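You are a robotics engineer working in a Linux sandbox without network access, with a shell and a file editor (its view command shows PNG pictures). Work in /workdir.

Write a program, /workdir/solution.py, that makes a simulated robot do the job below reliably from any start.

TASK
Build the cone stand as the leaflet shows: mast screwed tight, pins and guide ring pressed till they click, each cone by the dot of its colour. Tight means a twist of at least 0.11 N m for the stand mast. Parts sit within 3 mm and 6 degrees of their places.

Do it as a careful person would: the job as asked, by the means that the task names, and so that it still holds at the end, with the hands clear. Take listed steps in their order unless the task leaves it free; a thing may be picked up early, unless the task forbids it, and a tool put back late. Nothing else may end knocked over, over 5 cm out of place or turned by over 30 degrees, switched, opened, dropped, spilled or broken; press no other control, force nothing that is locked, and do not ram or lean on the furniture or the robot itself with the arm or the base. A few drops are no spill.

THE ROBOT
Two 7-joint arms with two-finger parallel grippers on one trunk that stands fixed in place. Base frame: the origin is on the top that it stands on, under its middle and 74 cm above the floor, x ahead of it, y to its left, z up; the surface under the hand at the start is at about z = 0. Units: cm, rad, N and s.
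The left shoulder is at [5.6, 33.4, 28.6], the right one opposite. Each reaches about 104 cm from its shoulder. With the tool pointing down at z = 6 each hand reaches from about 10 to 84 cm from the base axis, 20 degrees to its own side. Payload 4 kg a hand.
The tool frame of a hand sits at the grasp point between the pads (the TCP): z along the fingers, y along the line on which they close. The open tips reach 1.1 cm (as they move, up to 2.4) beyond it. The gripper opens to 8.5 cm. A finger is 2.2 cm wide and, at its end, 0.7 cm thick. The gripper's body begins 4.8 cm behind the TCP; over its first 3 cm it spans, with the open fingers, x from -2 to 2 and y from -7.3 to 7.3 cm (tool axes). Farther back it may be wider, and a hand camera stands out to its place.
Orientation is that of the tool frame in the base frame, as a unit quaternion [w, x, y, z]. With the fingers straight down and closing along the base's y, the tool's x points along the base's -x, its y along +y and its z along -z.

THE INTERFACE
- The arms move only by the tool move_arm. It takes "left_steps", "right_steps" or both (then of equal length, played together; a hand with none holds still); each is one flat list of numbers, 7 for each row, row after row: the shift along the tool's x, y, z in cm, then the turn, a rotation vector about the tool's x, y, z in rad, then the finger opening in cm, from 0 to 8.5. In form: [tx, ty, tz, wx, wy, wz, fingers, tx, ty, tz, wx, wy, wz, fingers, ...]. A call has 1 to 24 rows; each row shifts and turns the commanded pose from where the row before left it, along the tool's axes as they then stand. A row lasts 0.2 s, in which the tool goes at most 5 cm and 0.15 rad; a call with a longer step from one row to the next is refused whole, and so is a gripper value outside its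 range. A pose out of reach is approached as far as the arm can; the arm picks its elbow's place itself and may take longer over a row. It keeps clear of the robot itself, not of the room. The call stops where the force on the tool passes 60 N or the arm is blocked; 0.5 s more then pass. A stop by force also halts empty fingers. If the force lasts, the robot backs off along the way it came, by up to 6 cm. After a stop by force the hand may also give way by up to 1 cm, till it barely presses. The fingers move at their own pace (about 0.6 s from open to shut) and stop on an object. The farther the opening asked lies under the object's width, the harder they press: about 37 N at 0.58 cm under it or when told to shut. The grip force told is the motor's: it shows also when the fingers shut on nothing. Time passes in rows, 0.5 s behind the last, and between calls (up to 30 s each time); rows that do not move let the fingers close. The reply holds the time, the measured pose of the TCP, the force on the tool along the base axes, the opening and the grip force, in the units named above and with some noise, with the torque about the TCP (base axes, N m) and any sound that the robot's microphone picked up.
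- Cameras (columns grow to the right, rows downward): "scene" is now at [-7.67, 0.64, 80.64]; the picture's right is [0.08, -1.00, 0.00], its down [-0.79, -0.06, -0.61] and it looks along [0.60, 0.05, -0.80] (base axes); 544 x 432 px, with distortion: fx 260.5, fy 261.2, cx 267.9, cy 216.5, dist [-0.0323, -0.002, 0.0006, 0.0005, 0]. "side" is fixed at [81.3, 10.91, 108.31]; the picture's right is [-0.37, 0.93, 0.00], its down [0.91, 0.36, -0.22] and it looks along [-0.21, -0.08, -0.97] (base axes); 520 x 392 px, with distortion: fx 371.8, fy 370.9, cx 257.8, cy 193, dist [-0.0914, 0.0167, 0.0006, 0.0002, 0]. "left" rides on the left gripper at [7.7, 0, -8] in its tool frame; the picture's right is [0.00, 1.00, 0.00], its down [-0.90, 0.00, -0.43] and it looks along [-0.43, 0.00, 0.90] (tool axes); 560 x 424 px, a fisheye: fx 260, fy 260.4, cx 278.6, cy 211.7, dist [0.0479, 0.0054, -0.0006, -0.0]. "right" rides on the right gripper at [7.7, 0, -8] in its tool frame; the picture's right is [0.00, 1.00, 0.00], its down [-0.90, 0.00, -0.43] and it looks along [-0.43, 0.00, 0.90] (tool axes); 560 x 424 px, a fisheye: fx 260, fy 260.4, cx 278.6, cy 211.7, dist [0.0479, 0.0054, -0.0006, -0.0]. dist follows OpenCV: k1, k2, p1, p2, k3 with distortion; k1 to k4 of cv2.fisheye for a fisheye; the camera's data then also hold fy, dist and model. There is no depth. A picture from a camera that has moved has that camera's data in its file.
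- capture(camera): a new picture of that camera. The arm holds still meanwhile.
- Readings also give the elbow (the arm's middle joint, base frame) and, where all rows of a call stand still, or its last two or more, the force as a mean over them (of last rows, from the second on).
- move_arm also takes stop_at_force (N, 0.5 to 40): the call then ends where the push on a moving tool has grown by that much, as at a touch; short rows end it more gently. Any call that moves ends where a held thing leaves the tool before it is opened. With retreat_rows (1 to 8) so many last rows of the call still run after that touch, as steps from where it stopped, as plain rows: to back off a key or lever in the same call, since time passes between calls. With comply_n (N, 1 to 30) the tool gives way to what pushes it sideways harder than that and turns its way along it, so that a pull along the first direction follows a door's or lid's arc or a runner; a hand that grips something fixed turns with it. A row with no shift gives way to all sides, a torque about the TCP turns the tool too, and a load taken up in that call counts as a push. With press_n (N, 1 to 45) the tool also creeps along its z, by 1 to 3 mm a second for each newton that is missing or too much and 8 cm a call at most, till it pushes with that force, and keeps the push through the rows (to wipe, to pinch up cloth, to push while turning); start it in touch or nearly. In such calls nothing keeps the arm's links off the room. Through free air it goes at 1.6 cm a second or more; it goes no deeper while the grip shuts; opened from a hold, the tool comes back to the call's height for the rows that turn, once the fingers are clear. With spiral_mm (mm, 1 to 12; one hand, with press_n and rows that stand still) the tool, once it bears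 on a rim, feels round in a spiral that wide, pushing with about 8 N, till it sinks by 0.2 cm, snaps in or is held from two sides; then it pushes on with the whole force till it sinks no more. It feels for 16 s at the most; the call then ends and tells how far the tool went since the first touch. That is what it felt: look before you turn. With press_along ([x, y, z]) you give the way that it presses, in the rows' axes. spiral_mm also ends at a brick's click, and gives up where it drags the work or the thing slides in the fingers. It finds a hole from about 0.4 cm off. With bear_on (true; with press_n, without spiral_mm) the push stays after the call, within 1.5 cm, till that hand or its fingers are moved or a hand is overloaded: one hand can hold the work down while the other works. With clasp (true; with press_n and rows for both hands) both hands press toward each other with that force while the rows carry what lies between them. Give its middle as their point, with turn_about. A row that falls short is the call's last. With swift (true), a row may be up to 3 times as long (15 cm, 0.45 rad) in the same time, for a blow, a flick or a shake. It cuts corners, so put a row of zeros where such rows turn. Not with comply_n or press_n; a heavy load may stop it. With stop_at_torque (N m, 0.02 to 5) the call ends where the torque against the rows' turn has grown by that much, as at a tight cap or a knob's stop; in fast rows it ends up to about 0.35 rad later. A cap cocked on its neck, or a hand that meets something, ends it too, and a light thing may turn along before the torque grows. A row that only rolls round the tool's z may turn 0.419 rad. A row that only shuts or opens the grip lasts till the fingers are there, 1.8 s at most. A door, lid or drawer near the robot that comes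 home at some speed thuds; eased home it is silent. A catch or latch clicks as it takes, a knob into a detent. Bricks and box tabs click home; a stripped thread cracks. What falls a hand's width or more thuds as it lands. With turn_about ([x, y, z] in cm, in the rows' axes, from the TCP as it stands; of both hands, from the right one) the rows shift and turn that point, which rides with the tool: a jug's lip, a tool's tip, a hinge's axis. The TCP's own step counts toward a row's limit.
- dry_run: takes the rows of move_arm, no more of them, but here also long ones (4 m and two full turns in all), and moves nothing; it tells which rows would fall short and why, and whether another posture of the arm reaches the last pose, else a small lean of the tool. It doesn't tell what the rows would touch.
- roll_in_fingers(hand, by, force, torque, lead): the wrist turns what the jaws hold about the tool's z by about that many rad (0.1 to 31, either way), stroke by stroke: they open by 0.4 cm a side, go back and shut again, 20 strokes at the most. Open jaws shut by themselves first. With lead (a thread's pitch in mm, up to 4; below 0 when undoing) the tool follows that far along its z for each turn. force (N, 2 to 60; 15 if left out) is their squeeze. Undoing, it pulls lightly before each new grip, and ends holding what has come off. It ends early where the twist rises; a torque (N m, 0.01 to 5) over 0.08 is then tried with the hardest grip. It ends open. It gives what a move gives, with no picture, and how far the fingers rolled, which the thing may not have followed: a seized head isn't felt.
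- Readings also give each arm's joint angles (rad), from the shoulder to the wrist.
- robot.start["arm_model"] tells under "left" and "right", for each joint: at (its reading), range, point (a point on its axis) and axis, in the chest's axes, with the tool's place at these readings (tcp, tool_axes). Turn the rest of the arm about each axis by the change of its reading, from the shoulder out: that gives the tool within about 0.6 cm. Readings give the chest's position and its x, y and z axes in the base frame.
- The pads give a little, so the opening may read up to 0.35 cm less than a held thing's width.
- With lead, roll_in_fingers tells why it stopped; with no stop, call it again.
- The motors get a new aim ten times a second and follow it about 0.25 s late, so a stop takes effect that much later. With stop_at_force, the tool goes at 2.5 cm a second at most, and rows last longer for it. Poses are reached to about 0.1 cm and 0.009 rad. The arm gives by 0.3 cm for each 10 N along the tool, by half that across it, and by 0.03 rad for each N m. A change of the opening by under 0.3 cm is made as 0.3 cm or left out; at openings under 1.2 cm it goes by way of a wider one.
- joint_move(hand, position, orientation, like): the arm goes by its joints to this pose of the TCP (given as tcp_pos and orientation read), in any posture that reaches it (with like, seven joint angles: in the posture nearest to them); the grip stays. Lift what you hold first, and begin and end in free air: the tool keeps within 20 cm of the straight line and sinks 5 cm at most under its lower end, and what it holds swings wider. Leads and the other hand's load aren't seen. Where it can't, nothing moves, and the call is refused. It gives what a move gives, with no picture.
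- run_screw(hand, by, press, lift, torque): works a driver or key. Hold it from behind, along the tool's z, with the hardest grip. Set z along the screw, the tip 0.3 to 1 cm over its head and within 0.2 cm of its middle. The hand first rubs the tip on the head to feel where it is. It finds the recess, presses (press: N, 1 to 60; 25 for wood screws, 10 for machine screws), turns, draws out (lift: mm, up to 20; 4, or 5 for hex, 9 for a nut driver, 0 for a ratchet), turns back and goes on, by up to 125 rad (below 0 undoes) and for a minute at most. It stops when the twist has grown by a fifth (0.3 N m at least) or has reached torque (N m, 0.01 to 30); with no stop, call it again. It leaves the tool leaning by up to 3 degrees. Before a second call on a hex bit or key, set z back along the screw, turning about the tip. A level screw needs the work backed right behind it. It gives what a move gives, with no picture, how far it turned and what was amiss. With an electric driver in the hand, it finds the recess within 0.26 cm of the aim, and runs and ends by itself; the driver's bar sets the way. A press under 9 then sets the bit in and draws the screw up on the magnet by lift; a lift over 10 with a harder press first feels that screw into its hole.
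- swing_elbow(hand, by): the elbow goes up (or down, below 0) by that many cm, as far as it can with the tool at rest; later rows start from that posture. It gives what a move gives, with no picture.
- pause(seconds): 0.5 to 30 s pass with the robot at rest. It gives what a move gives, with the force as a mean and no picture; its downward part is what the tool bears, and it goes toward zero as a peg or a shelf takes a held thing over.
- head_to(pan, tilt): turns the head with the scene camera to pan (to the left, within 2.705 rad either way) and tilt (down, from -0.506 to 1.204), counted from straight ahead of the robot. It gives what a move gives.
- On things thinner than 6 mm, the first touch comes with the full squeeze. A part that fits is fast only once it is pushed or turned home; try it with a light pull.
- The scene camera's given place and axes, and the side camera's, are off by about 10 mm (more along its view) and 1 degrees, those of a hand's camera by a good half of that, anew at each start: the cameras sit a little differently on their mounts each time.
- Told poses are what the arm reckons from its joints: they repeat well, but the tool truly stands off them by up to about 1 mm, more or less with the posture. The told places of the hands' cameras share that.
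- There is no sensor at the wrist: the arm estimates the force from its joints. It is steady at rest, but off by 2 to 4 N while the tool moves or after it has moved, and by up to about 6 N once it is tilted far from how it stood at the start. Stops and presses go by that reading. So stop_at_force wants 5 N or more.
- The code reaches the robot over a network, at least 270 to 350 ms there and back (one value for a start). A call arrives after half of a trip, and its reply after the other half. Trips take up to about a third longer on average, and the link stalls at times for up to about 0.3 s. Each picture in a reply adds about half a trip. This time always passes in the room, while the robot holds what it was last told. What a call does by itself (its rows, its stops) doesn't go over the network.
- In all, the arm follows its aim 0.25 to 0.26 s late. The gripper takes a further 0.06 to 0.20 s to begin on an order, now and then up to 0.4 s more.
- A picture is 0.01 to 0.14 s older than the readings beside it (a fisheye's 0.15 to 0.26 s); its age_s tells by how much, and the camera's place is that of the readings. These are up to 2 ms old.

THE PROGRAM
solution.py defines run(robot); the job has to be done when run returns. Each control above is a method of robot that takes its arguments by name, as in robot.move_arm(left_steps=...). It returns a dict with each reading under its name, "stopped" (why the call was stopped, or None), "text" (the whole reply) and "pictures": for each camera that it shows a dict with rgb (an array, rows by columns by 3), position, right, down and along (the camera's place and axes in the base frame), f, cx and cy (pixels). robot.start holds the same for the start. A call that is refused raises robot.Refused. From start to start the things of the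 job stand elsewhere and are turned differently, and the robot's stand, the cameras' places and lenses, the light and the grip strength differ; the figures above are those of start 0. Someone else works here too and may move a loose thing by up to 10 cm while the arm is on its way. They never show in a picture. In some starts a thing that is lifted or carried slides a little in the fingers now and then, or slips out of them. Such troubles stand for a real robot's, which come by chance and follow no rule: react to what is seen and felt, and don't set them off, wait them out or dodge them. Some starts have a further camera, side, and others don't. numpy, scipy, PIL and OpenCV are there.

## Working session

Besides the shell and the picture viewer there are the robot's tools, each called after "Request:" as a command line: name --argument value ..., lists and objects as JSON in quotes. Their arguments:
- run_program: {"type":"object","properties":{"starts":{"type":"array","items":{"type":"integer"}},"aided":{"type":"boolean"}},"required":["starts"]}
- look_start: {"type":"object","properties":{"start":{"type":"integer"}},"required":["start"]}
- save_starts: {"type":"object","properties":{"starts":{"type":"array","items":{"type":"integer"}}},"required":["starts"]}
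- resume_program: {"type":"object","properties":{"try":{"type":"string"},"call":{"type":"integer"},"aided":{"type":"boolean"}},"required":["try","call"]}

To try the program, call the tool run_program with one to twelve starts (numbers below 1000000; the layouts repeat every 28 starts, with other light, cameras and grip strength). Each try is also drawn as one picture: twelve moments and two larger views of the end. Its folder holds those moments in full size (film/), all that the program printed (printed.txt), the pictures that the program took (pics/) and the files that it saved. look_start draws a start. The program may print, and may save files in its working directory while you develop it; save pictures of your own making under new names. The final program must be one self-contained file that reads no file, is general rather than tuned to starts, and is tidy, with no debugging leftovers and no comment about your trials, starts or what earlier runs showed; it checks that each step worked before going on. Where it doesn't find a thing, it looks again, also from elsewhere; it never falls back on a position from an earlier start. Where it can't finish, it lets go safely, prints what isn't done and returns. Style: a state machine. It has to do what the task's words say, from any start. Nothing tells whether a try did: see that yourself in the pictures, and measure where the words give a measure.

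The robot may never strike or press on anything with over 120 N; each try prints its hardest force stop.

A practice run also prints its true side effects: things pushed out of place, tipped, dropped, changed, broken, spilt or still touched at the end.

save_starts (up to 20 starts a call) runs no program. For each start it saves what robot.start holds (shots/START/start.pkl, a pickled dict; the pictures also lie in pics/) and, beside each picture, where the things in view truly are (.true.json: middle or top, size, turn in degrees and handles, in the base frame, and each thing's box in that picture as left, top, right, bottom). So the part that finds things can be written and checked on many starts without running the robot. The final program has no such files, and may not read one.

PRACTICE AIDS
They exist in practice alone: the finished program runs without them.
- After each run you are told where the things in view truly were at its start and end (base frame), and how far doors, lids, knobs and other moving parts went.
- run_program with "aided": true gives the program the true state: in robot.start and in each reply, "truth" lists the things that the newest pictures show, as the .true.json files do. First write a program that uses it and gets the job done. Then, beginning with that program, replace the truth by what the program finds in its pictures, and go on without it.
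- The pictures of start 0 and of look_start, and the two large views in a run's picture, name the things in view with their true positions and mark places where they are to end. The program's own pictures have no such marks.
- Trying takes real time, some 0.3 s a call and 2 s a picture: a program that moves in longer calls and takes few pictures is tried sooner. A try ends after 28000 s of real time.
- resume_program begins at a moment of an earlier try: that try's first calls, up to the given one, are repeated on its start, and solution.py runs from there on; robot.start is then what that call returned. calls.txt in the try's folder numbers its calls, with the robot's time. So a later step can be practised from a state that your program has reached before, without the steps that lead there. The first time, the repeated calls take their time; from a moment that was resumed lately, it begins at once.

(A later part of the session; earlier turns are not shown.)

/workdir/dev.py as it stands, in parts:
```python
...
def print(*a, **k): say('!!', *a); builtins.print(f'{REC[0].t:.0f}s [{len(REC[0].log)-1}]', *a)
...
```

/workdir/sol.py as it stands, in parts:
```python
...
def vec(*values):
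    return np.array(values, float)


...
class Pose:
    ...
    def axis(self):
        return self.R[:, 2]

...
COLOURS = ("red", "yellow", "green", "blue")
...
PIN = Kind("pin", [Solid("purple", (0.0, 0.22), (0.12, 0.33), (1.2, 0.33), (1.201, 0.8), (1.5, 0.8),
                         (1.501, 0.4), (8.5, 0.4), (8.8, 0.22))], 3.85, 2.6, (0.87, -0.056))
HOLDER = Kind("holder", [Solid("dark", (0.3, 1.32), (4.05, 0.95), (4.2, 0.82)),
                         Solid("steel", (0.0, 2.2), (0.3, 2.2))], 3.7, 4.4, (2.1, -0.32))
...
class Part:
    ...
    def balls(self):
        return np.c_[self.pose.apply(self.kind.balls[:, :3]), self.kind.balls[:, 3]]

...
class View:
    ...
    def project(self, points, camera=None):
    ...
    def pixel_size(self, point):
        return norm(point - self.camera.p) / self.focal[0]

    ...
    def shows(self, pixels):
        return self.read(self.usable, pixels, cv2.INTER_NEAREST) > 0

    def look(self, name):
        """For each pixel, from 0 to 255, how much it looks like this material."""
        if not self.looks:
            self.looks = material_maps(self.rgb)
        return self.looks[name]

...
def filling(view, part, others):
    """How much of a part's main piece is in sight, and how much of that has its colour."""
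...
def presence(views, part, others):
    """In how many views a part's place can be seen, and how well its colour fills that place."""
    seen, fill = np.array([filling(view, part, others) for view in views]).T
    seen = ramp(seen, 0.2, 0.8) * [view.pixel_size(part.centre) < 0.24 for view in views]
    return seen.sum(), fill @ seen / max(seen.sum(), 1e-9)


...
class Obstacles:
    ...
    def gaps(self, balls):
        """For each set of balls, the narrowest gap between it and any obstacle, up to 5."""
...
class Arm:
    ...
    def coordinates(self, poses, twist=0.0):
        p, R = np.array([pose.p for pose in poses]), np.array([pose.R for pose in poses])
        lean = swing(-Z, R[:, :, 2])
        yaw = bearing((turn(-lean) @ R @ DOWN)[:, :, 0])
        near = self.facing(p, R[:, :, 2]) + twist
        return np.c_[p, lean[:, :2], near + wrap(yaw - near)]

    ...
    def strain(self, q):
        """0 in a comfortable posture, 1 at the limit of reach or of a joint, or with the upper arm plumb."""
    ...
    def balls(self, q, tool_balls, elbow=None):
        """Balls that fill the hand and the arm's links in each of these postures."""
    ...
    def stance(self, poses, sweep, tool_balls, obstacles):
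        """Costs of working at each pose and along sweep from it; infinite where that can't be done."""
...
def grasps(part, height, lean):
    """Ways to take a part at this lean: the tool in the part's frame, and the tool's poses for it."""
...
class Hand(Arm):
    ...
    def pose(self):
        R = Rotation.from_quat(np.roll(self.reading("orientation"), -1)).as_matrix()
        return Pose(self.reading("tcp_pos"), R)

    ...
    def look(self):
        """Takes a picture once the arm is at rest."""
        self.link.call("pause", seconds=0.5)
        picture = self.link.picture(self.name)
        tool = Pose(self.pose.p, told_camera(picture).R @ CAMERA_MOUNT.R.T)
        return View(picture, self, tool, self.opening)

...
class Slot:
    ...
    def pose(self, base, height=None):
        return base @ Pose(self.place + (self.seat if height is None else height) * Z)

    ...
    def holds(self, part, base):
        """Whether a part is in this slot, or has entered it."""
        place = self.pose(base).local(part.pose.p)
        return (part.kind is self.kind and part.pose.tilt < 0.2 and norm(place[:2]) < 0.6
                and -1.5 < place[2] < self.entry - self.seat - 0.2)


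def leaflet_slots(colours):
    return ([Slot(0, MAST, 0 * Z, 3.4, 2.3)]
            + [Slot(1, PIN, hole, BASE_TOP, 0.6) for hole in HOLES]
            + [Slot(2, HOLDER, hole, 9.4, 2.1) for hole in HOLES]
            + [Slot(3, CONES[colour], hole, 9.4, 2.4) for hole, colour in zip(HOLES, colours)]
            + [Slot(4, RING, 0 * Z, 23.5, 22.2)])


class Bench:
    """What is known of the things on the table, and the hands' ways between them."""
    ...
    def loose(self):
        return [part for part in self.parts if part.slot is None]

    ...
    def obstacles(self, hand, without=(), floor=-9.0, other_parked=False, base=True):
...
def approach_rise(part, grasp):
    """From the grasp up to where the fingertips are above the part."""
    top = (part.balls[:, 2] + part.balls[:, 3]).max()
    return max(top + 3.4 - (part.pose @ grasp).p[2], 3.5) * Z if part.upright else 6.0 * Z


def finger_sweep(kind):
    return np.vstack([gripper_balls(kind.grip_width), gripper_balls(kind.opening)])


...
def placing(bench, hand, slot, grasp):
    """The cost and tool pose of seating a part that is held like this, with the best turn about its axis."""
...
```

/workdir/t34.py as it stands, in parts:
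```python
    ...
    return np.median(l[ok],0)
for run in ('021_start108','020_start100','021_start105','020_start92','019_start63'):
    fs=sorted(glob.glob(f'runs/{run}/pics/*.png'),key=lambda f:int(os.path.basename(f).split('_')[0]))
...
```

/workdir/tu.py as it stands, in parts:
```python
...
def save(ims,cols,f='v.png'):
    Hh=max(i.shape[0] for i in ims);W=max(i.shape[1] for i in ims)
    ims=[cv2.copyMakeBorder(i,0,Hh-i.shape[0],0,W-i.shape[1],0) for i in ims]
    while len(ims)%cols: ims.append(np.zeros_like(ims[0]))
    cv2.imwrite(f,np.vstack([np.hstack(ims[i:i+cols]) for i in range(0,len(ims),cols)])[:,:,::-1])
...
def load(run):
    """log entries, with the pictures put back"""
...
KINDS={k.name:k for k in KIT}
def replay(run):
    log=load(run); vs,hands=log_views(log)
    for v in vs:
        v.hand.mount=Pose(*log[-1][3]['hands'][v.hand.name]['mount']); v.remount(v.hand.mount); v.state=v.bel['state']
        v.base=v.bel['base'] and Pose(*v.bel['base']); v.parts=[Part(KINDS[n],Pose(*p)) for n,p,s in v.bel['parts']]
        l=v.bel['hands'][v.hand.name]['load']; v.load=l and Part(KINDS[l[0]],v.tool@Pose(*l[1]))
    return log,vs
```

```bash
cd /workdir && export OMP_NUM_THREADS=1 OPENBLAS_NUM_THREADS=1 && cat > t38.py <<'E'
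from tu import *
log,vs=replay('021_start105'); iv=[v for v in vs if v.state=='inspect']
parts=iv[0].parts; ims=[]
for p in parts:
    if p.kind in (PIN,HOLDER): continue
    o=[q for q in parts if q is not p]
    print(p.kind.name,[np.round(filling(v,p,o),2).tolist() for v in iv],presence(iv,p,o))
for v in iv: ims+=[v.rgb,np.dstack([v.look('blue')]*3)]
save(ims,4)
E
python t38.py
```

```text
mast [[0.17, 0.45], [0.29, 0.41], [0.34, 0.69], [0.11, 0.08]] (np.float64(0.3809523809523808), np.float64(0.5853267945349218))
red cone [[1.0, 0.64], [1.0, 0.77], [1.0, 0.8], [1.0, 0.79]] (np.float64(4.0), np.float64(0.7502656430006027))
yellow cone [[1.0, 0.9], [1.0, 0.57], [0.97, 0.51], [1.0, 0.68]] (np.float64(4.0), np.float64(0.663196861743927))
blue cone [[1.0, 0.41], [0.97, 0.24], [0.94, 0.4], [0.77, 0.69]] (np.float64(3.952380952380952), np.float64(0.4312808167144476))
green cone [[0.94, 0.71], [0.91, 0.65], [0.31, 0.72], [0.97, 0.84]] (np.float64(3.1904761904761902), np.float64(0.7309907407902959))
guide ring [[1.0, 0.92], [1.0, 0.96], [1.0, 0.99], [1.0, 1.0]] (np.float64(4.0), np.float64(0.9680952578783035))
```

View /workdir/v.png

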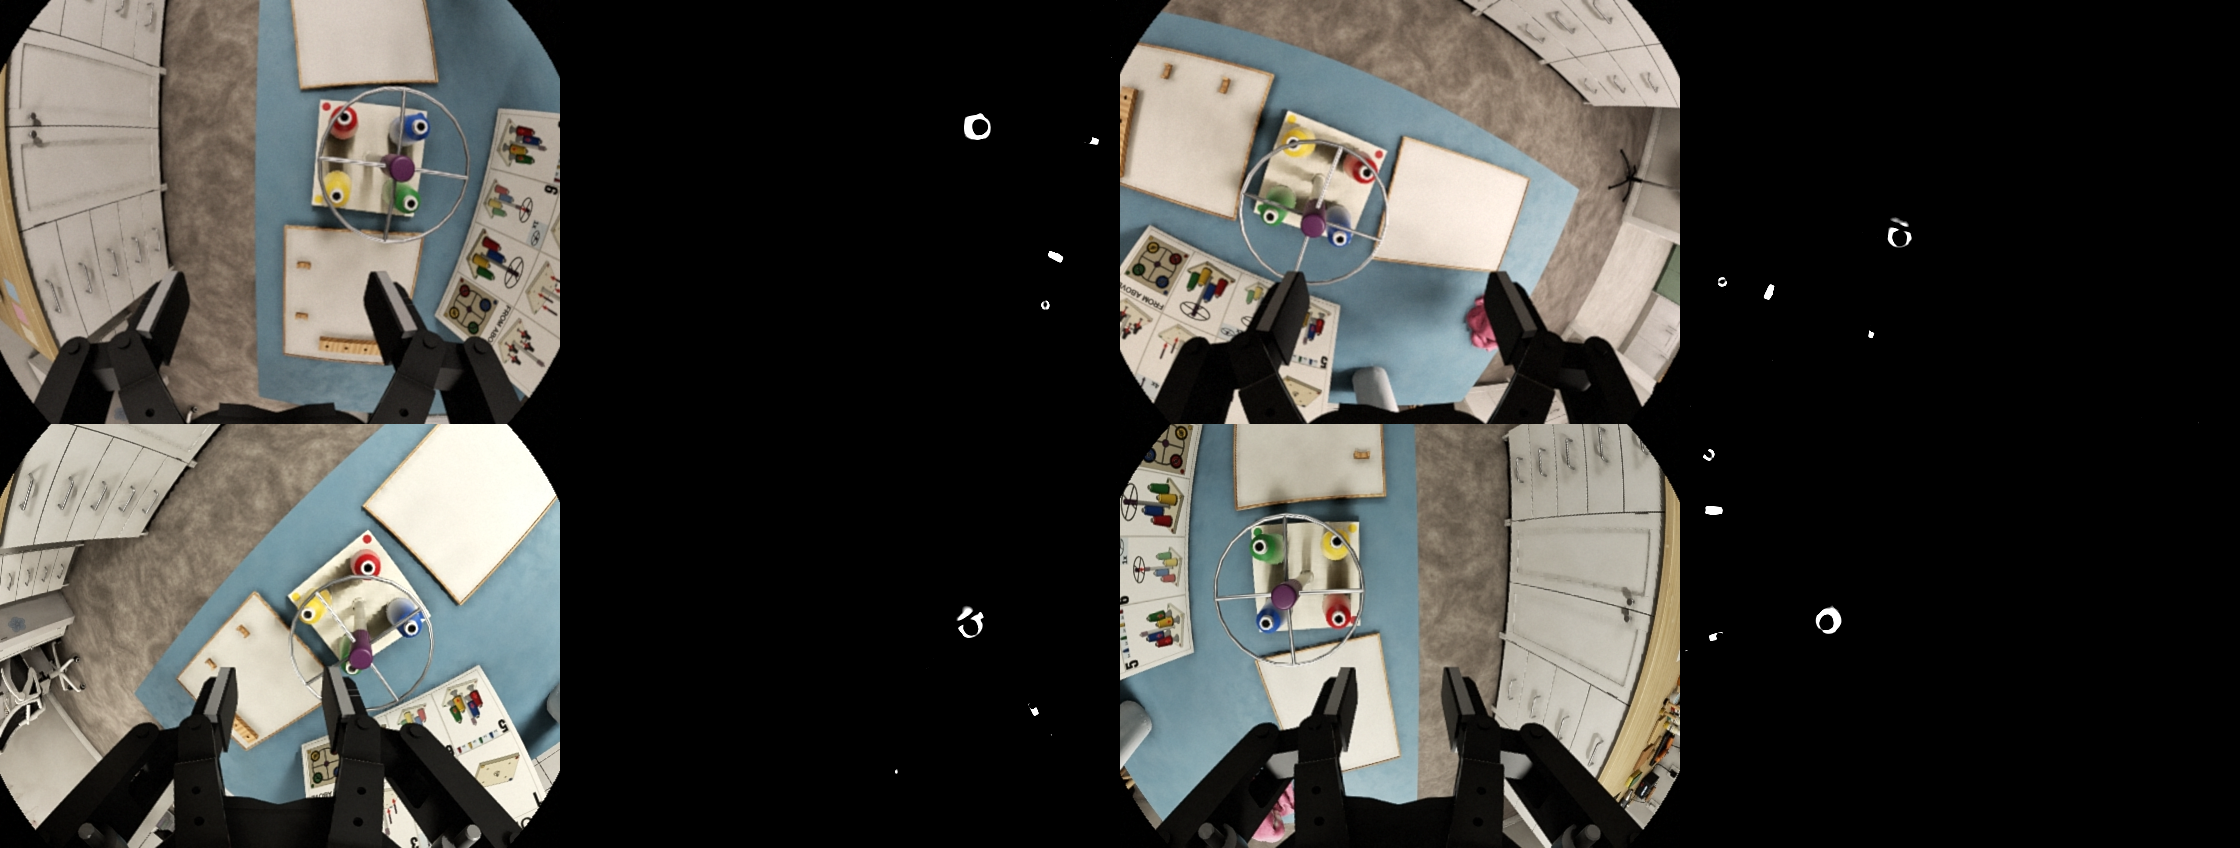

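```bash
cd /workdir && for r in 109 112; do echo == $r; n=$(grep -n "no pin is found" runs/021_start$r/dev.txt | head -1 | cut -d: -f1); sed -n "$((n-24)),$((n+7))p" runs/021_start$r/dev.txt | cut -c1-260; done
```

```text
== 109
   715s [346] cpu  0.0 insert 
      [347]  {'press_n': 16}   at [0.03, -0.01, 1.06] ax [-0.002, -0.003] F [-2.6, 1.2, 16.1] op 0.76
      [348]  {'press_n': 24}  snap at [0.02, 0.01, 0.63] ax [-0.002, 0.002] F [-2.9, -0.8, 24.9] op 0.76
      [349]  {'press_n': 16}   at [0.02, 0.01, 0.63] ax [-0.002, 0.002] F [-0.6, 0.0, 15.8] op 0.76
   721s [349] cpu  0.0 click 
   726s [352] cpu  0.0 release 
      fit seated pin x1 share 0.93 moved [-0.0, 0.0, -0.0] [0.0, -0.0, 0.0] ERR [0.05, -0.02, -0.0] tilt 0/0
   728s [354] cpu  0.1 verify base [47.87, 14.21, 0.0] 88.0
   728s [354] cpu  0.4 choose pin at [56.45, 39.24, 1.23] left cost 9.8 lean 43 -> [42.7, 9.39, 0.6]
      fit_resting pin x1 share 0.60  moved [-0.1, 0.06, -0.0] [-0.0, 0.0, -0.8] ERR [0.1, 0.08, -0.07] tilt 93/90 was ERR [0.15, 0.04, -0.07] 
   739s [359] cpu  0.2 approach [56.4, 39.28, 1.23]
   749s [364] cpu  0.0 grasp op 0.8 in hand [1.15, 0.02, 4.6] axis [-0.681, -0.006, -0.732] base [47.87, 14.21, 0.0] 88.0
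   755s [366] cpu  1.1 carry 
      fit_held pin x2 share 0.62  moved [0.14, 0.22, -0.06] [2.4, -1.6, -0.0] ERR [0.12, 0.02, 0.04] tilt 3/176 was ERR [0.1, -0.01, 0.1] 
   769s [373] cpu  1.0 examine op 0.8 in hand [1.01, 0.02, 4.82] axis [-0.643, -0.005, -0.766] base [47.96, 14.28, 0.0] 88.0
      [374]     at [-0.01, -0.0, 2.49] ax [-0.005, 0.005] F [1.2, 3.1, 1.1] op 0.8
   771s [374] cpu  0.0 align 
      [375]  {'stop_at_force': 6} touch  at [0.01, -0.0, 1.47] ax [-0.005, 0.005] F [-1.2, 2.3, 2.6] op 0.76
      [376]  {'press_n': 12} stopped in row 6 (left hand): the held thing left the tool; the commanded pose is now the measured one  at [0.15, -0.01, 0.76] ax [-0.009, 0.006] F [0.6, 1.8, 2.5] op 0.0
   776s [376] cpu  0.0 enter 
!! enter: the pin has left the fingers
   779s [377] cpu  0.0 recover 
   798s [393] cpu  4.3 survey 14: red  [44.1, -9.6, 5.5] | yell [48.8, -26.1, 5.6] | gree [47.5, -2.8, 5.5] | blue [49.6, -19.2, 5.6] | guid [50.9, 37.5, 1.7] | hold [59.2, -25.3, 2.5] | hold [58.8, -0.7, 2.5] | hold [58.9, -17.8, 2.5] | hold [60.0, -9.4, 2.5]
   798s [393] cpu  0.3 choose 
!! choose: no pin is found within reach
   798s [393] cpu  0.0 recover 
   873s [449] cpu  3.9 survey 14: red  [44.1, -9.6, 5.5] | yell [48.8, -26.2, 5.6] | gree [47.5, -2.8, 5.5] | blue [49.5, -19.2, 5.4] | guid [50.9, 37.5, 1.8] | hold [59.3, -25.3, 2.6] | hold [58.8, -0.7, 2.6] | hold [58.9, -17.7, 2.5] | hold [60.0, -9.3, 2.6]
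   873s [449] cpu  0.2 choose 
!! choose: no pin is found within reach
   873s [449] cpu  0.0 recover 
   939s [503] cpu  4.3 survey 14: red  [44.1, -9.6, 5.5] | yell [48.8, -26.2, 5.5] | gree [47.5, -2.8, 5.5] | blue [49.6, -19.2, 5.5] | guid [50.9, 37.5, 1.7] | hold [59.3, -25.3, 2.6] | hold [58.8, -0.7, 2.6] | hold [58.9, -17.7, 2.5] | hold [60.0, -9.3, 2.6]
   939s [503] cpu  0.2 choose 
== 112
   654s [292] cpu  0.0 release 
      fit seated pin x1 share 0.93 moved [-0.01, 0.03, 0.0] [-0.2, -0.4, -0.0] ERR [-0.0, -0.0, 0.0] tilt 0/1
   656s [294] cpu  0.1 verify base [60.03, 3.15, 0.0] 70.2
   656s [294] cpu  0.3 choose pin at [56.51, 42.51, 5.19] left cost 1.3 lean 0 -> [57.01, 9.55, 0.6]
      fit_resting pin x1 share 0.91  moved [-0.03, -0.03, -0.0] [-0.0, -0.0, -0.0] ERR [-0.03, -0.02, -0.01] tilt 0/0 was ERR [0.01, 0.01, -0.01] 
   664s [298] cpu  1.4 approach [56.47, 42.48, 5.19]
   675s [303] cpu  0.0 grasp op 0.8 in hand [-0.01, -0.0, 4.35] axis [0.003, 0.0, -1.0] base [60.03, 3.15, 0.0] 70.2
   681s [305] cpu  0.0 carry 
      fit_held pin x2 share 0.65  moved [-0.02, -0.06, -0.04] [-0.2, 0.0, 0.0] ERR [-0.0, -0.07, -0.17] tilt 0/0 was ERR [0.01, -0.03, -0.12] 
   693s [312] cpu  0.9 examine op 0.8 in hand [-0.07, 0.01, 4.4] axis [0.006, -0.001, -1.0] base [60.04, 3.13, 0.0] 70.3
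      [313]     at [0.06, 0.04, 2.48] ax [0.001, -0.0] F [-2.6, 0.8, 1.7] op 0.8
      [314]     at [-0.04, -0.0, 2.53] ax [0.002, 0.001] F [-2.6, 0.8, 1.9] op 0.8
   696s [314] cpu  0.0 align 
      [315]  {'stop_at_force': 6}   at [-0.06, 0.02, 1.11] ax [0.003, 0.0] F [-3.3, -0.6, 5.6] op 0.8
   700s [315] cpu  0.0 enter 
      [316]  {'stop_at_force': 6} touch  at [-0.06, -0.02, 0.9] ax [0.002, 0.001] F [-1.5, 0.1, 2.0] op 0.8
   701s [316] cpu  0.0 insert 
      [317]  {'press_n': 16}  snap at [-0.05, 0.01, 0.53] ax [0.004, 0.007] F [-1.8, -0.8, 11.1] op 0.8
      [318]  {'press_n': 16}   at [-0.05, 0.01, 0.52] ax [0.003, 0.01] F [-2.2, 0.1, 17.1] op 0.8
   705s [318] cpu  0.0 click 
   712s [321] cpu  0.0 release 
      fit seated pin x1 share 0.93 moved [0.01, 0.0, 0.0] [0.1, -0.1, -0.0] ERR [-0.0, -0.07, 0.0] tilt 0/0
   713s [323] cpu  0.1 verify base [60.01, 3.14, 0.0] 70.2
   713s [323] cpu  0.1 choose 
!! choose: no pin is found within reach
   717s [324] cpu  0.0 recover 
   796s [384] cpu  4.6 survey 14: red  [49.3, -23.4, 5.5] | yell [49.6, -39.0, 5.5] | gree [49.1, -15.6, 5.5] | blue [44.8, -30.6, 5.5] | guid [49.9, 27.6, 1.7] | hold [58.5, -16.8, 2.6] | hold [60.0, -38.5, 2.6] | hold [63.1, -32.5, 2.5] | hold [55.1, -29.9, 
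   796s [384] cpu  0.1 choose 
!! choose: no pin is found within reach
   796s [384] cpu  0.0 recover 
   874s [442] cpu  4.6 survey 14: red  [49.3, -23.4, 5.5] | yell [49.6, -39.0, 5.5] | gree [49.1, -15.6, 5.5] | blue [44.8, -30.6, 5.5] | guid [49.9, 27.6, 1.7] | hold [58.5, -16.8, 2.6] | hold [60.0, -38.5, 2.6] | hold [63.1, -32.5, 2.5] | hold [55.1, -30.0, 
   874s [442] cpu  0.1 choose 
```

```bash
cd /workdir && export OMP_NUM_THREADS=1 OPENBLAS_NUM_THREADS=1 && grep -n "DROP\|survey\|!!" runs/021_start112/dev.txt | cut -c1-120 | head -20; grep -n "DROP\|survey\|!!" runs/021_start109/dev.txt | cut -c1-120 | head -14; cat > t39.py <<'E'
from tu import *
ims=[]
for run,k0,k1,c in (('021_start112',324,384,(64.3,14.6,1.2)),('021_start109',377,393,(46,7.6,2.4))):
    log,vs=replay(run); iv=[v for v in vs if k0<v.k<=k1]; c=vec(*c)
    iv=sorted([v for v in iv if v.shows(v.project(c)[None])[0]],key=lambda v:v.pixel_size(c))[:4]
    for v in iv:
        u=v.project(c); ims+=[cv2.resize(cv2.getRectSubPix(x,(130,130),tuple(map(float,u))),None,fx=3,fy=3,interpolation=cv2.INTER_CUBIC) for x in (v.rgb,)]
    print([round(v.pixel_size(c),3) for v in iv])
    for v in iv:
        u=v.project(c); ims+=[cv2.resize(cv2.getRectSubPix(x,(130,130),tuple(map(float,u))),None,fx=3,fy=3,interpolation=cv2.INTER_CUBIC) for x in (np.dstack([v.look('purple')]*3),)]
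    print([t for t in log[-2][2].get('truth',[]) if 0])
save(ims,4)
E
python t39.py
```

```text
3:   174s [118] cpu 14.7 survey 14: red  [49.3, -23.4, 5.6] | yell [49.6, -39.0, 5.6] | gree [49.2, -15.6, 5.6] | blue [
8:DROPS [np.str_('holder'), np.str_('cone'), np.str_('pin')]
40:!! DROP pin at [61.98, 13.42, 18.92]
43:!! carry: the pin has left the fingers
45:   506s [227] cpu  4.0 survey 14: red  [49.1, -23.8, 5.3] | yell [49.6, -39.0, 5.6] | gree [49.2, -15.5, 5.6] | blue 
111:!! choose: no pin is found within reach
113:   796s [384] cpu  4.6 survey 14: red  [49.3, -23.4, 5.5] | yell [49.6, -39.0, 5.5] | gree [49.1, -15.6, 5.5] | blue
115:!! choose: no pin is found within reach
117:   874s [442] cpu  4.6 survey 14: red  [49.3, -23.4, 5.5] | yell [49.6, -39.0, 5.5] | gree [49.1, -15.6, 5.5] | blue
119:!! choose: no pin is found within reach
121:   951s [500] cpu  4.3 survey 14: red  [49.3, -23.4, 5.5] | yell [49.5, -39.0, 5.5] | gree [49.1, -15.6, 5.5] | blue
123:!! choose: no pin is found within reach
125:  1028s [558] cpu  4.1 survey 14: red  [49.3, -23.4, 5.5] | yell [49.5, -39.0, 5.5] | gree [49.1, -15.6, 5.5] | blue
127:!! choose: no pin is found within reach
129:  1102s [616] cpu  4.1 survey 14: red  [49.3, -23.4, 5.5] | yell [49.5, -39.0, 5.5] | gree [49.1, -15.6, 5.5] | blue
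131:!! choose: no pin is found within reach
133:  1180s [674] cpu  3.9 survey 14: red  [49.3, -23.4, 5.5] | yell [49.6, -39.0, 5.5] | gree [49.1, -15.6, 5.5] | blue
135:!! choose: no pin is found within reach
137:  1257s [732] cpu  3.8 survey 14: red  [49.3, -23.4, 5.5] | yell [49.5, -39.0, 5.5] | gree [49.1, -15.6, 5.5] | blue
139:!! choose: no pin is found within reach
3:   155s [113] cpu 16.5 survey 14: red  [44.1, -9.6, 5.5] | yell [48.8, -26.1, 5.6] | gree [47.5, -2.8, 5.5] | blue [49
8:DROPS [np.str_('pin'), np.str_('holder'), np.str_('mast')]
9:!! DROP mast at [61.4, 34.41, 10.39]
12:!! hand_over: the mast has left the fingers
14:   214s [141] cpu  2.6 survey 14: red  [44.1, -9.6, 5.5] | yell [48.8, -26.1, 5.6] | gree [47.5, -2.8, 5.5] | blue [4
49:!! DROP pin at [56.07, 38.38, 9.38]
52:!! carry: the pin has left the fingers
54:   528s [257] cpu  2.0 survey 14: red  [44.1, -9.6, 5.5] | yell [48.8, -26.1, 5.6] | gree [47.5, -2.8, 5.5] | blue [4
130:!! enter: the pin has left the fingers
132:   798s [393] cpu  4.3 survey 14: red  [44.1, -9.6, 5.5] | yell [48.8, -26.1, 5.6] | gree [47.5, -2.8, 5.5] | blue [
134:!! choose: no pin is found within reach
136:   873s [449] cpu  3.9 survey 14: red  [44.1, -9.6, 5.5] | yell [48.8, -26.2, 5.6] | gree [47.5, -2.8, 5.5] | blue [
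138:!! choose: no pin is found within reach
140:   939s [503] cpu  4.3 survey 14: red  [44.1, -9.6, 5.5] | yell [48.8, -26.2, 5.5] | gree [47.5, -2.8, 5.5] | blue [
[np.float64(0.118), np.float64(0.135), np.float64(0.135), np.float64(0.191)]
[]
[np.float64(0.115), np.float64(0.121), np.float64(0.131), np.float64(0.131)]
[]
```

View /workdir/v.png

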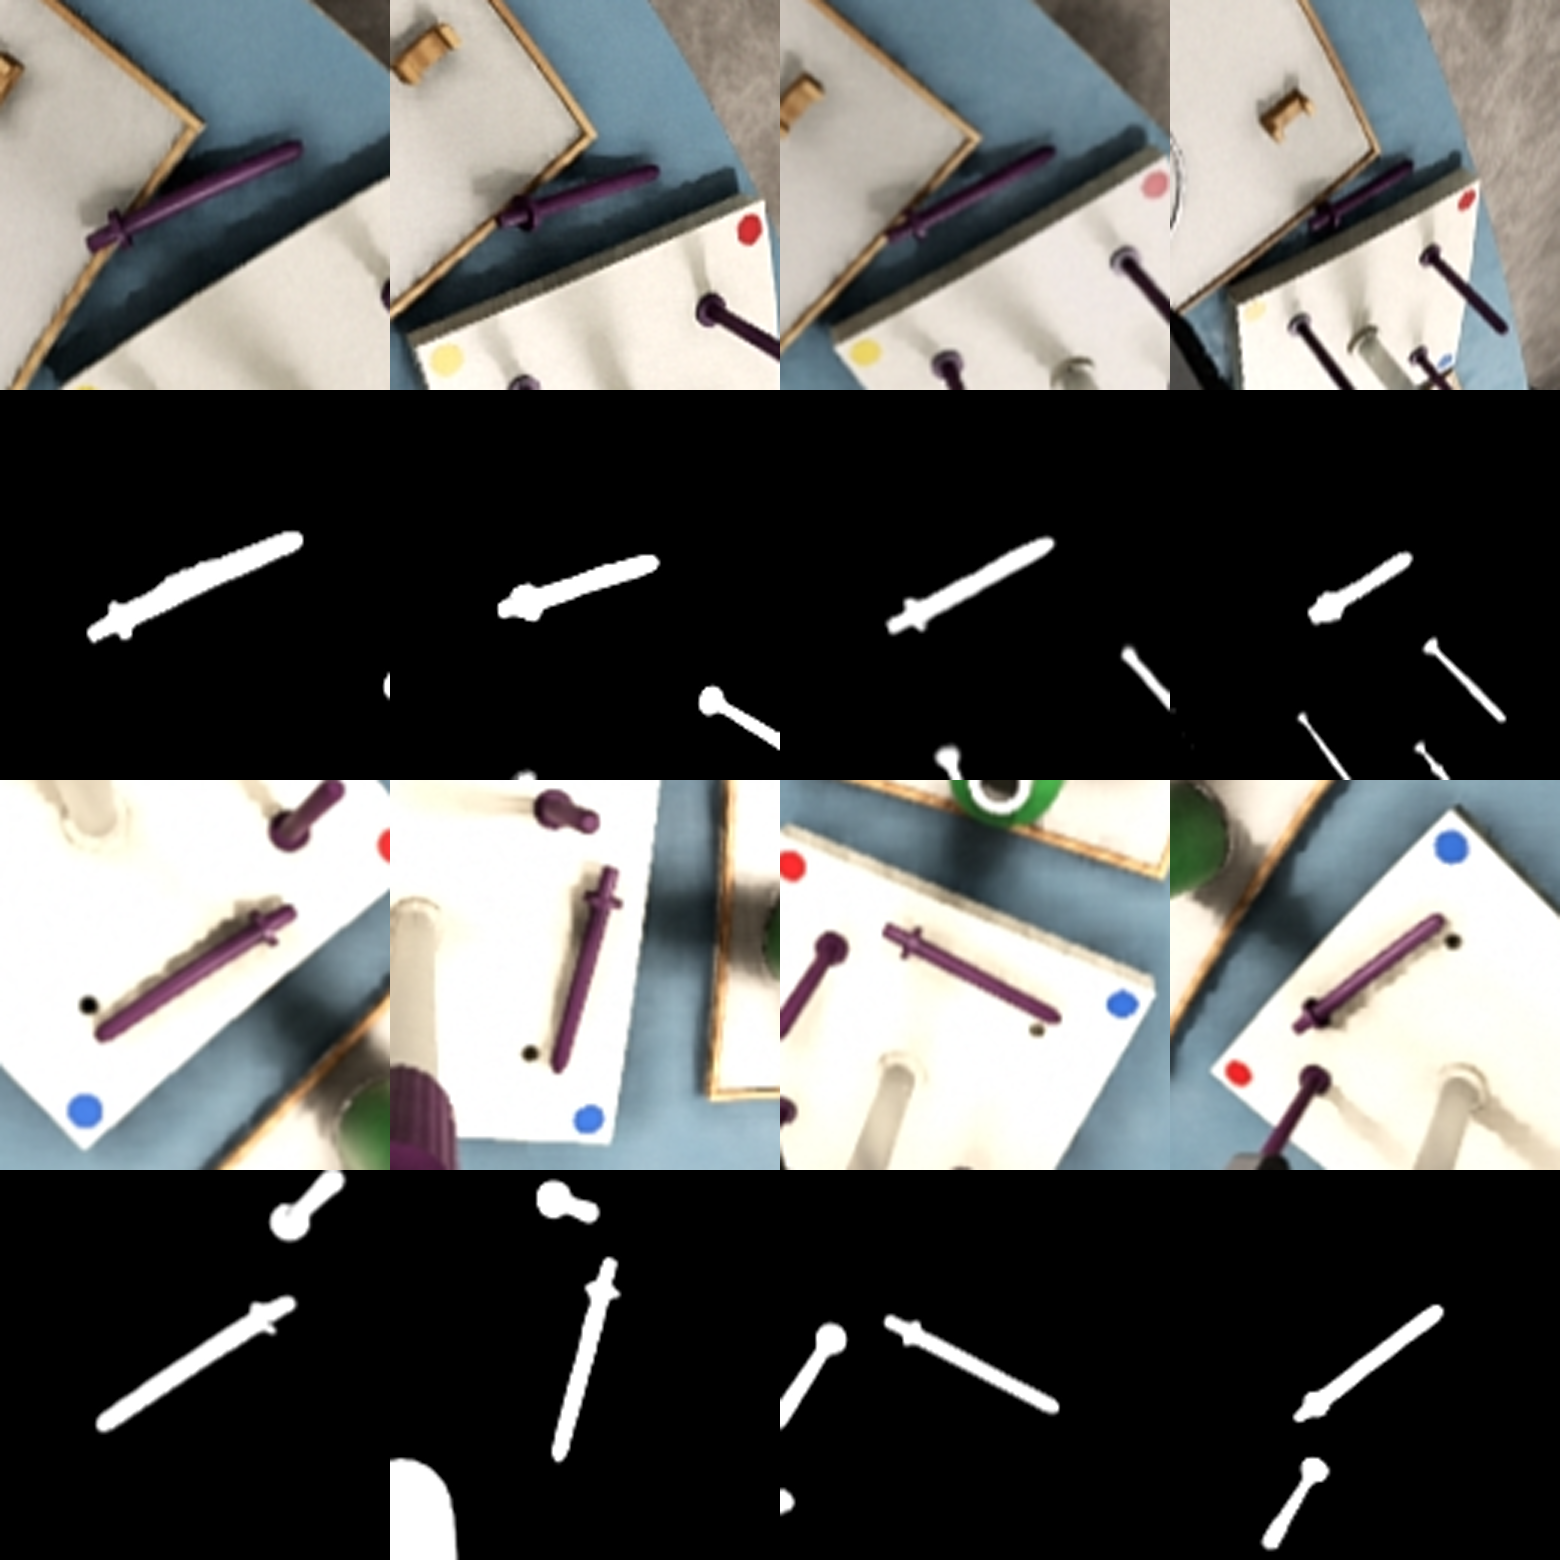

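```bash
cd /workdir && export OMP_NUM_THREADS=1 OPENBLAS_NUM_THREADS=1 && cat >> tu.py <<'E'
class FakeLink:
    def __init__(s,r): s.readings=r
def bench_at(log,k):
    """the bench as believed at call k"""
    r=next(e[2] for e in log[k-1::-1] if not isinstance(e[2],str) and 'left_tcp_pos' in e[2]); b=log[k][3]
    link=FakeLink(r); hands=[Hand(link,n) for n in('left','right')]; bench=Bench(hands)
    bench.base=Pose(*b['base']); bench.leaflet=Pose(*b['leaflet']); bench.unseen=-9
    bench.parts=[Part(KINDS[n],Pose(*p)) for n,p,s in b['parts']]
    for p,(n,_,s) in zip(bench.parts,b['parts']): p.slot=s or None
    return bench
E
cat > t40.py <<'E'
from tu import *
for run,k in (('021_start112',386),('021_start109',395)):
    log=pickle.load(open(f'runs/{run}/log.pkl','rb')); bench=bench_at(log,k)
    pin=[p for p in bench.loose() if p.kind is PIN][0]
    slots=[s for s in leaflet_slots(COLOURS) if s.kind is PIN and not any(s.holds(p,bench.base) for p in bench.parts)]
    print(run,pin.pose.p.round(2),pin.pose.axis.round(2),'base',bench.base.p.round(1),np.degrees(bench.base.yaw).round(),[s.pose(bench.base).p.round(1) for s in slots])
    for lean in np.arange(-1.5,1.6,0.125):
        g=list(grasps(pin,PIN.grip_height,lean))
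        if not g: continue
        row=[]
        for hand in bench.hands:
            ob=bench.obstacles(hand,[pin],other_parked=True)
            for grasp,poses in g:
                q=hand.coordinates(poses); balls=hand.balls(q,finger_sweep(PIN)); f=balls[0,:,3]<1
                row.append(f'{hand.name[0]} st{hand.strain(q)[0]:.1f} g{ob.gaps(balls[:,f])[0]:.1f}/{ob.gaps(balls[:,~f])[0]:.1f} c{hand.stance(poses,approach_rise(pin,grasp),finger_sweep(PIN),ob)[0]:.0f} p{placing(bench,hand,slots[0],grasp)[0]:.0f}')
        print(f'{lean:.2f}',' | '.join(row))
E
python t40.py | cut -c1-230
```

```text
021_start112 [60.45 16.64  1.87] [ 0.87 -0.45 -0.18] base [60.   3.1  0. ] 70.0 [array([53.6,  0.1,  0.6])]
-1.50 l st1.5 g0.6/2.3 cinf pinf | r st2.0 g0.6/1.0 cinf pinf
-1.38 l st1.5 g0.6/1.9 cinf pinf | r st2.3 g0.6/1.4 cinf pinf
-1.25 l st1.6 g0.6/1.1 cinf pinf | r st2.5 g0.6/1.1 cinf pinf
-1.12 l st2.1 g0.6/0.4 cinf pinf | r st2.8 g0.6/0.4 cinf pinf
-1.00 l st2.5 g0.6/0.0 cinf pinf | l st2.6 g1.3/1.7 cinf pinf | l st2.4 g0.3/-1.7 cinf pinf | r st3.1 g0.6/0.0 cinf pinf | r st3.9 g1.3/1.5 cinf pinf | r st2.2 g0.3/-1.7 cinf pinf
-0.88 l st2.9 g0.6/-0.3 cinf pinf | l st3.0 g1.3/1.4 cinf pinf | l st2.8 g0.3/-2.0 cinf pinf | r st3.3 g0.6/-0.3 cinf pinf | r st4.0 g1.3/1.4 cinf pinf | r st2.6 g0.3/-2.0 cinf pinf
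-0.75 l st3.3 g0.6/-0.5 cinf p3 | l st3.4 g1.3/1.1 cinf p3 | l st3.2 g0.3/-1.4 cinf p3 | r st3.6 g0.6/-0.5 cinf p3 | r st4.2 g1.3/1.1 cinf p3 | r st2.9 g0.3/-1.4 cinf p3
0.75 l st3.3 g0.6/-0.5 cinf p3 | l st3.4 g1.3/1.1 cinf p3 | l st3.2 g0.3/-1.4 cinf p3 | r st3.6 g0.6/-0.5 cinf p3 | r st4.2 g1.3/1.1 cinf p3 | r st2.9 g0.3/-1.4 cinf p3
0.88 l st2.9 g0.6/-0.3 cinf p3 | l st3.0 g1.3/1.4 cinf p3 | l st2.8 g0.3/-2.0 cinf p3 | r st3.3 g0.6/-0.3 cinf p3 | r st4.0 g1.3/1.4 cinf p3 | r st2.6 g0.3/-2.0 cinf p3
1.00 l st2.5 g0.6/0.0 cinf p2 | l st2.6 g1.3/1.7 cinf p3 | l st2.4 g0.3/-1.7 cinf p3 | r st3.1 g0.6/0.0 cinf p2 | r st3.9 g1.3/1.5 cinf p3 | r st2.2 g0.3/-1.7 cinf p3
1.12 l st2.1 g0.6/0.4 cinf p2 | r st2.8 g0.6/0.4 cinf p2
1.25 l st1.6 g0.6/1.1 cinf pinf | r st2.5 g0.6/1.1 cinf pinf
1.38 l st1.1 g0.6/1.9 cinf pinf | r st2.3 g0.6/1.4 cinf pinf
1.50 l st0.6 g0.6/2.3 c3 pinf | r st2.0 g0.6/1.0 cinf pinf
021_start109 [50.35  6.84  2.58] [-0.98  0.19 -0.06] base [48.  14.3  0. ] 88.0 [array([42.8,  9.5,  0.6])]
-1.50 l st0.0 g-1.1/-0.6 cinf pinf | l st0.0 g-1.1/1.3 cinf pinf | l st0.0 g-1.1/-1.9 cinf pinf | r st0.0 g-1.1/-0.6 cinf pinf | r st0.0 g-1.1/1.3 cinf pinf | r st0.0 g-1.1/-1.9 cinf pinf
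-1.38 l st0.0 g-1.1/-0.0 cinf pinf | l st0.0 g-1.0/1.6 cinf pinf | l st0.0 g-1.0/-2.1 cinf pinf | r st0.0 g-1.1/-0.0 cinf pinf | r st0.0 g-1.0/1.6 cinf pinf | r st0.0 g-1.0/-2.1 cinf pinf
-1.25 l st0.0 g-1.0/0.6 cinf pinf | l st0.0 g-1.0/2.0 cinf pinf | l st0.1 g-1.0/-2.4 cinf pinf | r st0.0 g-1.0/0.6 cinf pinf | r st0.0 g-1.0/2.0 cinf pinf | r st0.0 g-1.0/-2.4 cinf pinf
-1.12 l st0.1 g-1.0/1.2 cinf pinf | l st0.0 g-1.0/1.8 cinf pinf | l st0.5 g-1.0/-1.0 cinf pinf | r st0.0 g-1.0/1.2 cinf pinf | r st0.0 g-1.0/1.8 cinf pinf | r st0.0 g-1.0/-1.0 cinf pinf
-1.00 l st0.5 g-1.0/1.5 cinf pinf | l st0.0 g-1.0/1.6 cinf pinf | l st0.8 g-1.0/0.6 cinf pinf | r st0.0 g-1.0/1.5 cinf pinf | r st0.0 g-1.0/1.6 cinf pinf | r st0.0 g-1.0/0.6 cinf pinf
-0.88 l st0.7 g-1.0/1.6 cinf pinf | l st0.3 g-1.0/-0.0 cinf pinf | l st1.1 g-1.0/0.6 cinf pinf | r st0.0 g-1.0/1.6 cinf pinf | r st0.0 g-1.0/-0.0 cinf pinf | r st0.0 g-1.0/0.6 cinf pinf
-0.75 l st0.9 g-1.0/-1.7 cinf p3 | l st0.5 g-1.0/-3.4 cinf p8 | l st1.2 g-1.0/-0.2 cinf p8 | r st0.0 g-1.0/-1.7 cinf p5 | r st0.0 g-1.0/-3.4 cinf p9 | r st0.0 g-1.0/-0.2 cinf p9
-0.62 l st1.0 g-1.0/-5.2 cinf p3 | l st0.6 g-1.0/-6.7 cinf p5 | l st1.3 g-1.0/-3.9 cinf p5 | r st0.0 g-1.0/-5.2 cinf p4 | r st0.0 g-1.0/-6.7 cinf p5 | r st0.0 g-1.0/-3.9 cinf p5
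0.62 l st1.0 g-1.0/-5.2 cinf p4 | l st0.7 g-1.0/-6.7 cinf p6 | l st1.3 g-1.0/-3.9 cinf p6 | r st0.0 g-1.0/-5.2 cinf p2 | r st0.0 g-1.0/-6.7 cinf p4 | r st0.0 g-1.0/-3.9 cinf p4
0.75 l st0.9 g-1.0/-1.7 cinf p4 | l st0.8 g-1.0/-3.4 cinf p6 | l st1.2 g-1.0/-0.2 cinf p6 | r st0.0 g-1.0/-1.7 cinf p2 | r st0.0 g-1.0/-3.4 cinf p4 | r st0.0 g-1.0/-0.2 cinf p4
0.88 l st0.9 g-1.0/1.6 cinf p4 | l st0.8 g-1.0/-0.0 cinf p6 | l st1.1 g-1.0/1.2 cinf p6 | r st0.0 g-1.0/1.6 cinf p3 | r st0.0 g-1.0/-0.0 cinf p5 | r st0.1 g-1.0/1.2 cinf p5
1.00 l st0.9 g-1.0/1.5 cinf p5 | l st0.8 g-1.0/1.6 cinf p7 | l st1.1 g-1.0/0.8 cinf p7 | r st0.1 g-1.0/1.5 cinf p4 | r st0.0 g-1.0/1.6 cinf p6 | r st0.1 g-1.0/0.8 cinf p6
1.12 l st1.0 g-1.0/1.2 cinf p7 | l st0.9 g-1.0/1.8 cinf p9 | l st1.2 g-1.0/0.4 cinf p9 | r st0.1 g-1.0/1.2 cinf p6 | r st0.2 g-1.0/1.8 cinf p8 | r st0.2 g-1.0/0.4 cinf p8
1.25 l st1.1 g-1.0/0.6 cinf pinf | l st0.9 g-1.0/2.0 cinf pinf | l st1.3 g-1.0/-0.1 cinf pinf | r st0.2 g-1.0/0.6 cinf pinf | r st0.3 g-1.0/2.0 cinf pinf | r st0.2 g-1.0/-0.1 cinf pinf
1.38 l st1.1 g-1.1/-0.0 cinf pinf | l st1.0 g-1.0/1.6 cinf pinf | l st1.3 g-1.0/-0.8 cinf pinf | r st0.3 g-1.1/-0.0 cinf pinf | r st0.4 g-1.0/1.6 cinf pinf | r st0.3 g-1.0/-0.8 cinf pinf
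1.50 l st1.2 g-1.1/-0.6 cinf pinf | l st1.0 g-1.1/1.3 cinf pinf | l st1.4 g-1.1/-1.9 cinf pinf | r st0.4 g-1.1/-0.6 cinf pinf | r st0.5 g-1.1/1.3 cinf pinf | r st0.3 g-1.1/-1.9 cinf pinf
```

```bash
cd /workdir && export OMP_NUM_THREADS=1 OPENBLAS_NUM_THREADS=1 && diff -r src src_v4 | head -70; cat mock.py | head -70
```

```text
diff -r src/b_vision.py src_v4/b_vision.py
5,7d4
< WARM_WHITE = vec(0.02, -0.05)
< 
< 
98,107d94
< def balanced_tints(rgb):
<     """Log ratios of red and of blue to green, as they are when pale things look a warm white."""
<     log, value = np.log(rgb + 8), rgb.max(-1)
<     tints = log[..., [0, 2]] - log[..., [1]]
<     pale = (value > np.percentile(value, 70)) & (value < 250) & (abs(tints).max(-1) < 0.3)
<     if pale.mean() > 0.02:
<         tints -= np.clip(np.median(tints[pale], 0) - WARM_WHITE, -0.12, 0.12)
<     return tints[..., 0], tints[..., 1]
< 
< 
110c97,98
<     red, blue = balanced_tints(smooth)
---
>     log = np.log(smooth + 8)
>     red, blue = log[..., 0] - log[..., 1], log[..., 2] - log[..., 1]
126c114
<         "table": ramp(blue - red, 0.02, 0.11) * ramp(-red, 0.0, 0.06) * ramp(blue, -0.12, -0.05),
---
>         "table": ramp(blue - red, 0.1, 0.2) * ramp(-red, 0.04, 0.1) * ramp(blue, -0.12, -0.04),
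diff -r src/c_search.py src_v4/c_search.py
184c184
<     def ranked(xs, ys, yaws):
---
>     def best(xs, ys, yaws):
194c194
<         return sorted(results, reverse=True)
---
>         return max(results)
196,198c196,198
<     rough = ranked(np.arange(4, 70, 1.5), np.arange(-55, 55, 1.5), angles(60))
<     steps = np.linspace(-1, 1, 11)
<     score, *place = max(ranked(x + 2 * steps, y + 2 * steps, yaw + 0.07 * steps)[0] for _, x, y, yaw in rough[:10])
---
>     _, x, y, yaw = best(np.arange(4, 70, 1.5), np.arange(-55, 55, 1.5), angles(60))
>     steps = np.linspace(-1, 1, 9)
>     score, *place = best(x + 2 * steps, y + 2 * steps, yaw + 0.1 * steps)
"""kinematic mock with vision replaced by the truth: tests planning on the layouts"""
import sys, time, sol as S, numpy as np, tu
from sol import *
FB,FL=find_base,find_leaflet
class Refused(Exception): pass
class Mock:
    offline=True; Refused=Refused
    def __init__(s,d):
        s.start=d; s.state=dict(d); s.pose={h:Pose(d[h+'_tcp_pos'],tu.qR(d[h+'_orientation'])) for h in('left','right')}; s.t=0; s.job=None
        s.tw={h:-Arm(h).side*d[h+'_joint angles'][6] for h in s.pose}; s.rows=0; s.calls=0
    def read(s,**extra):
        r=dict(s.state); r.update(stopped=None,text='',time_s=s.t)
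        for h,p in s.pose.items():
            a=Arm(h); r[h+'_tcp_pos']=p.p.copy(); r[h+'_orientation']=np.roll(Rotation.from_matrix(p.R).as_quat(),1)
            r[h+'_joint angles']=[0,0.5]+[0]*4+[-a.side*s.tw[h]]; r[h+'_elbow']=a.elbow(p.at(-WRIST)[None],0.4)[0]
        r.update(extra); return r
    def move_arm(s,**kw):
        s.calls+=1
        for h in s.pose:
            for row in np.reshape(kw.get(h+'_steps',[]),(-1,7)):
                assert norm(row[:3])<=5 and (norm(row[3:6])<=0.15 or (norm(row[3:5])<1e-3 and abs(row[5])<.41)),row
                s.pose[h]=s.pose[h]@Pose(row[:3],turn(row[3:6])); s.t+=0.2; s.rows+=1
                a=Arm(h); s.tw[h]=a.twist(a.coordinates([s.pose[h]],s.tw[h]))[0]
                j=s.job; hand=[x for x in j.hands if x.name==h][0]
                s.state[h+'_opening']=row[6] if row[6]>0 else (0 if j.hand is not hand and hand.load is None and j.hand.load and j.hand is not j.plan.hand else 1.6 if j.slot.kind is MAST and j.plan.hand is hand else j.slot.kind.grip_width)
        s.t+=0.8
        stop='as was asked' if kw.get('stop_at_force')==6 else None
        return s.read(stopped=stop,heard='snap' if kw.get('press_n',0)>20 else None)
    def dry_run(s,**kw): return {'text':'ok'}
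    def head_to(s,**kw): return s.read()
    def pause(s,**kw): return s.read()
    def roll_in_fingers(s,**kw): return s.read(**{'fingers rolled':1,'stopped':'torque'})
    def capture(s,camera): return {'pictures':{camera:s.start['pictures'][camera]}}
_la=Bench.look_across
def LA(self,aim,first):
    v=_la(self,aim,first); print('across',v and (round(float(np.degrees(np.arccos(unit(v.camera.p-aim)@unit(first.camera.p-aim))))),round(float(np.degrees(np.arccos(unit(v.camera.p-aim)[2])))))); return v
def go(n,verbose):
    d,V,th=tu.start(n); T=[t for t in th if 'base' in t['name']][0]
    base=level_pose([*T['centre'][:2],np.radians(T['yaw'])])
    names={k.name:k for k in KIT}
    parts=[Part(names[p.kind.name],Pose(p.pose.p,p.pose.R)) for p in tu.truth_parts(th)]
    v=V['scene']; b,_=FB(v,50*X,45); v.camera=v.camera.turned(swing(b.p-v.camera.p,base.p-v.camera.p),v.camera.p); leaf=FL(v,b)[0]; leaf=Pose(leaf.p,leaf.R)
    S.find_base=lambda v,*a:(base,1); S.find_leaflet=lambda v,b:(leaf,1); S.fit_base=lambda v,b,p,slack=0:(base,8)
    S.sight_base=lambda v,b:(b,None); S.base_marks=lambda *a:(HOLES,None); S.fit_mount=lambda v,s,b:(CAMERA_MOUNT,b,[0]); S.dot_colours=lambda v,b:('blue','red','yellow','green')
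    S.fit_part=lambda views,kind,pose,*a,**k:(Part(kind,pose),1); S.presence=lambda *a:(2,1)
    Bench.look_across=LA
    def update(self,views):
        if not self.parts: self.parts=parts
    Bench.update=update
    def look(self):
        class Vw: 
            hand=self; tool=self.pose; camera=self.pose@CAMERA_MOUNT; opening=self.opening
            def mask_gripper(s,*a): pass
            def remount(s,m): pass
        return Vw()
    Hand.look=look
    m=Mock(d); job=Job(m); m.job=job
    t=time.time(); log=[]
    ch=Job.choose
    def choose(self):
        r=ch(self)
        if r==self.approach: log.append(f"{self.plan.part.kind.name[:2]}{self.hand.name[0].upper()}{np.degrees(np.pi-self.plan.grasp.tilt):.0f}:{self.plan.cost:.1f}")
        return r
    Job.choose=choose; choose.__name__='choose'
    import io,contextlib
    buf=io.StringIO()
    with contextlib.redirect_stdout(sys.stderr if __import__("os").environ.get("V") else buf): job.run()
    Job.choose=ch
    print(n,len(parts),f'cpu {time.time()-t:.0f} t {m.t:.0f} calls {m.calls}',' '.join(log))
    for l in buf.getvalue().split('\n'):
```

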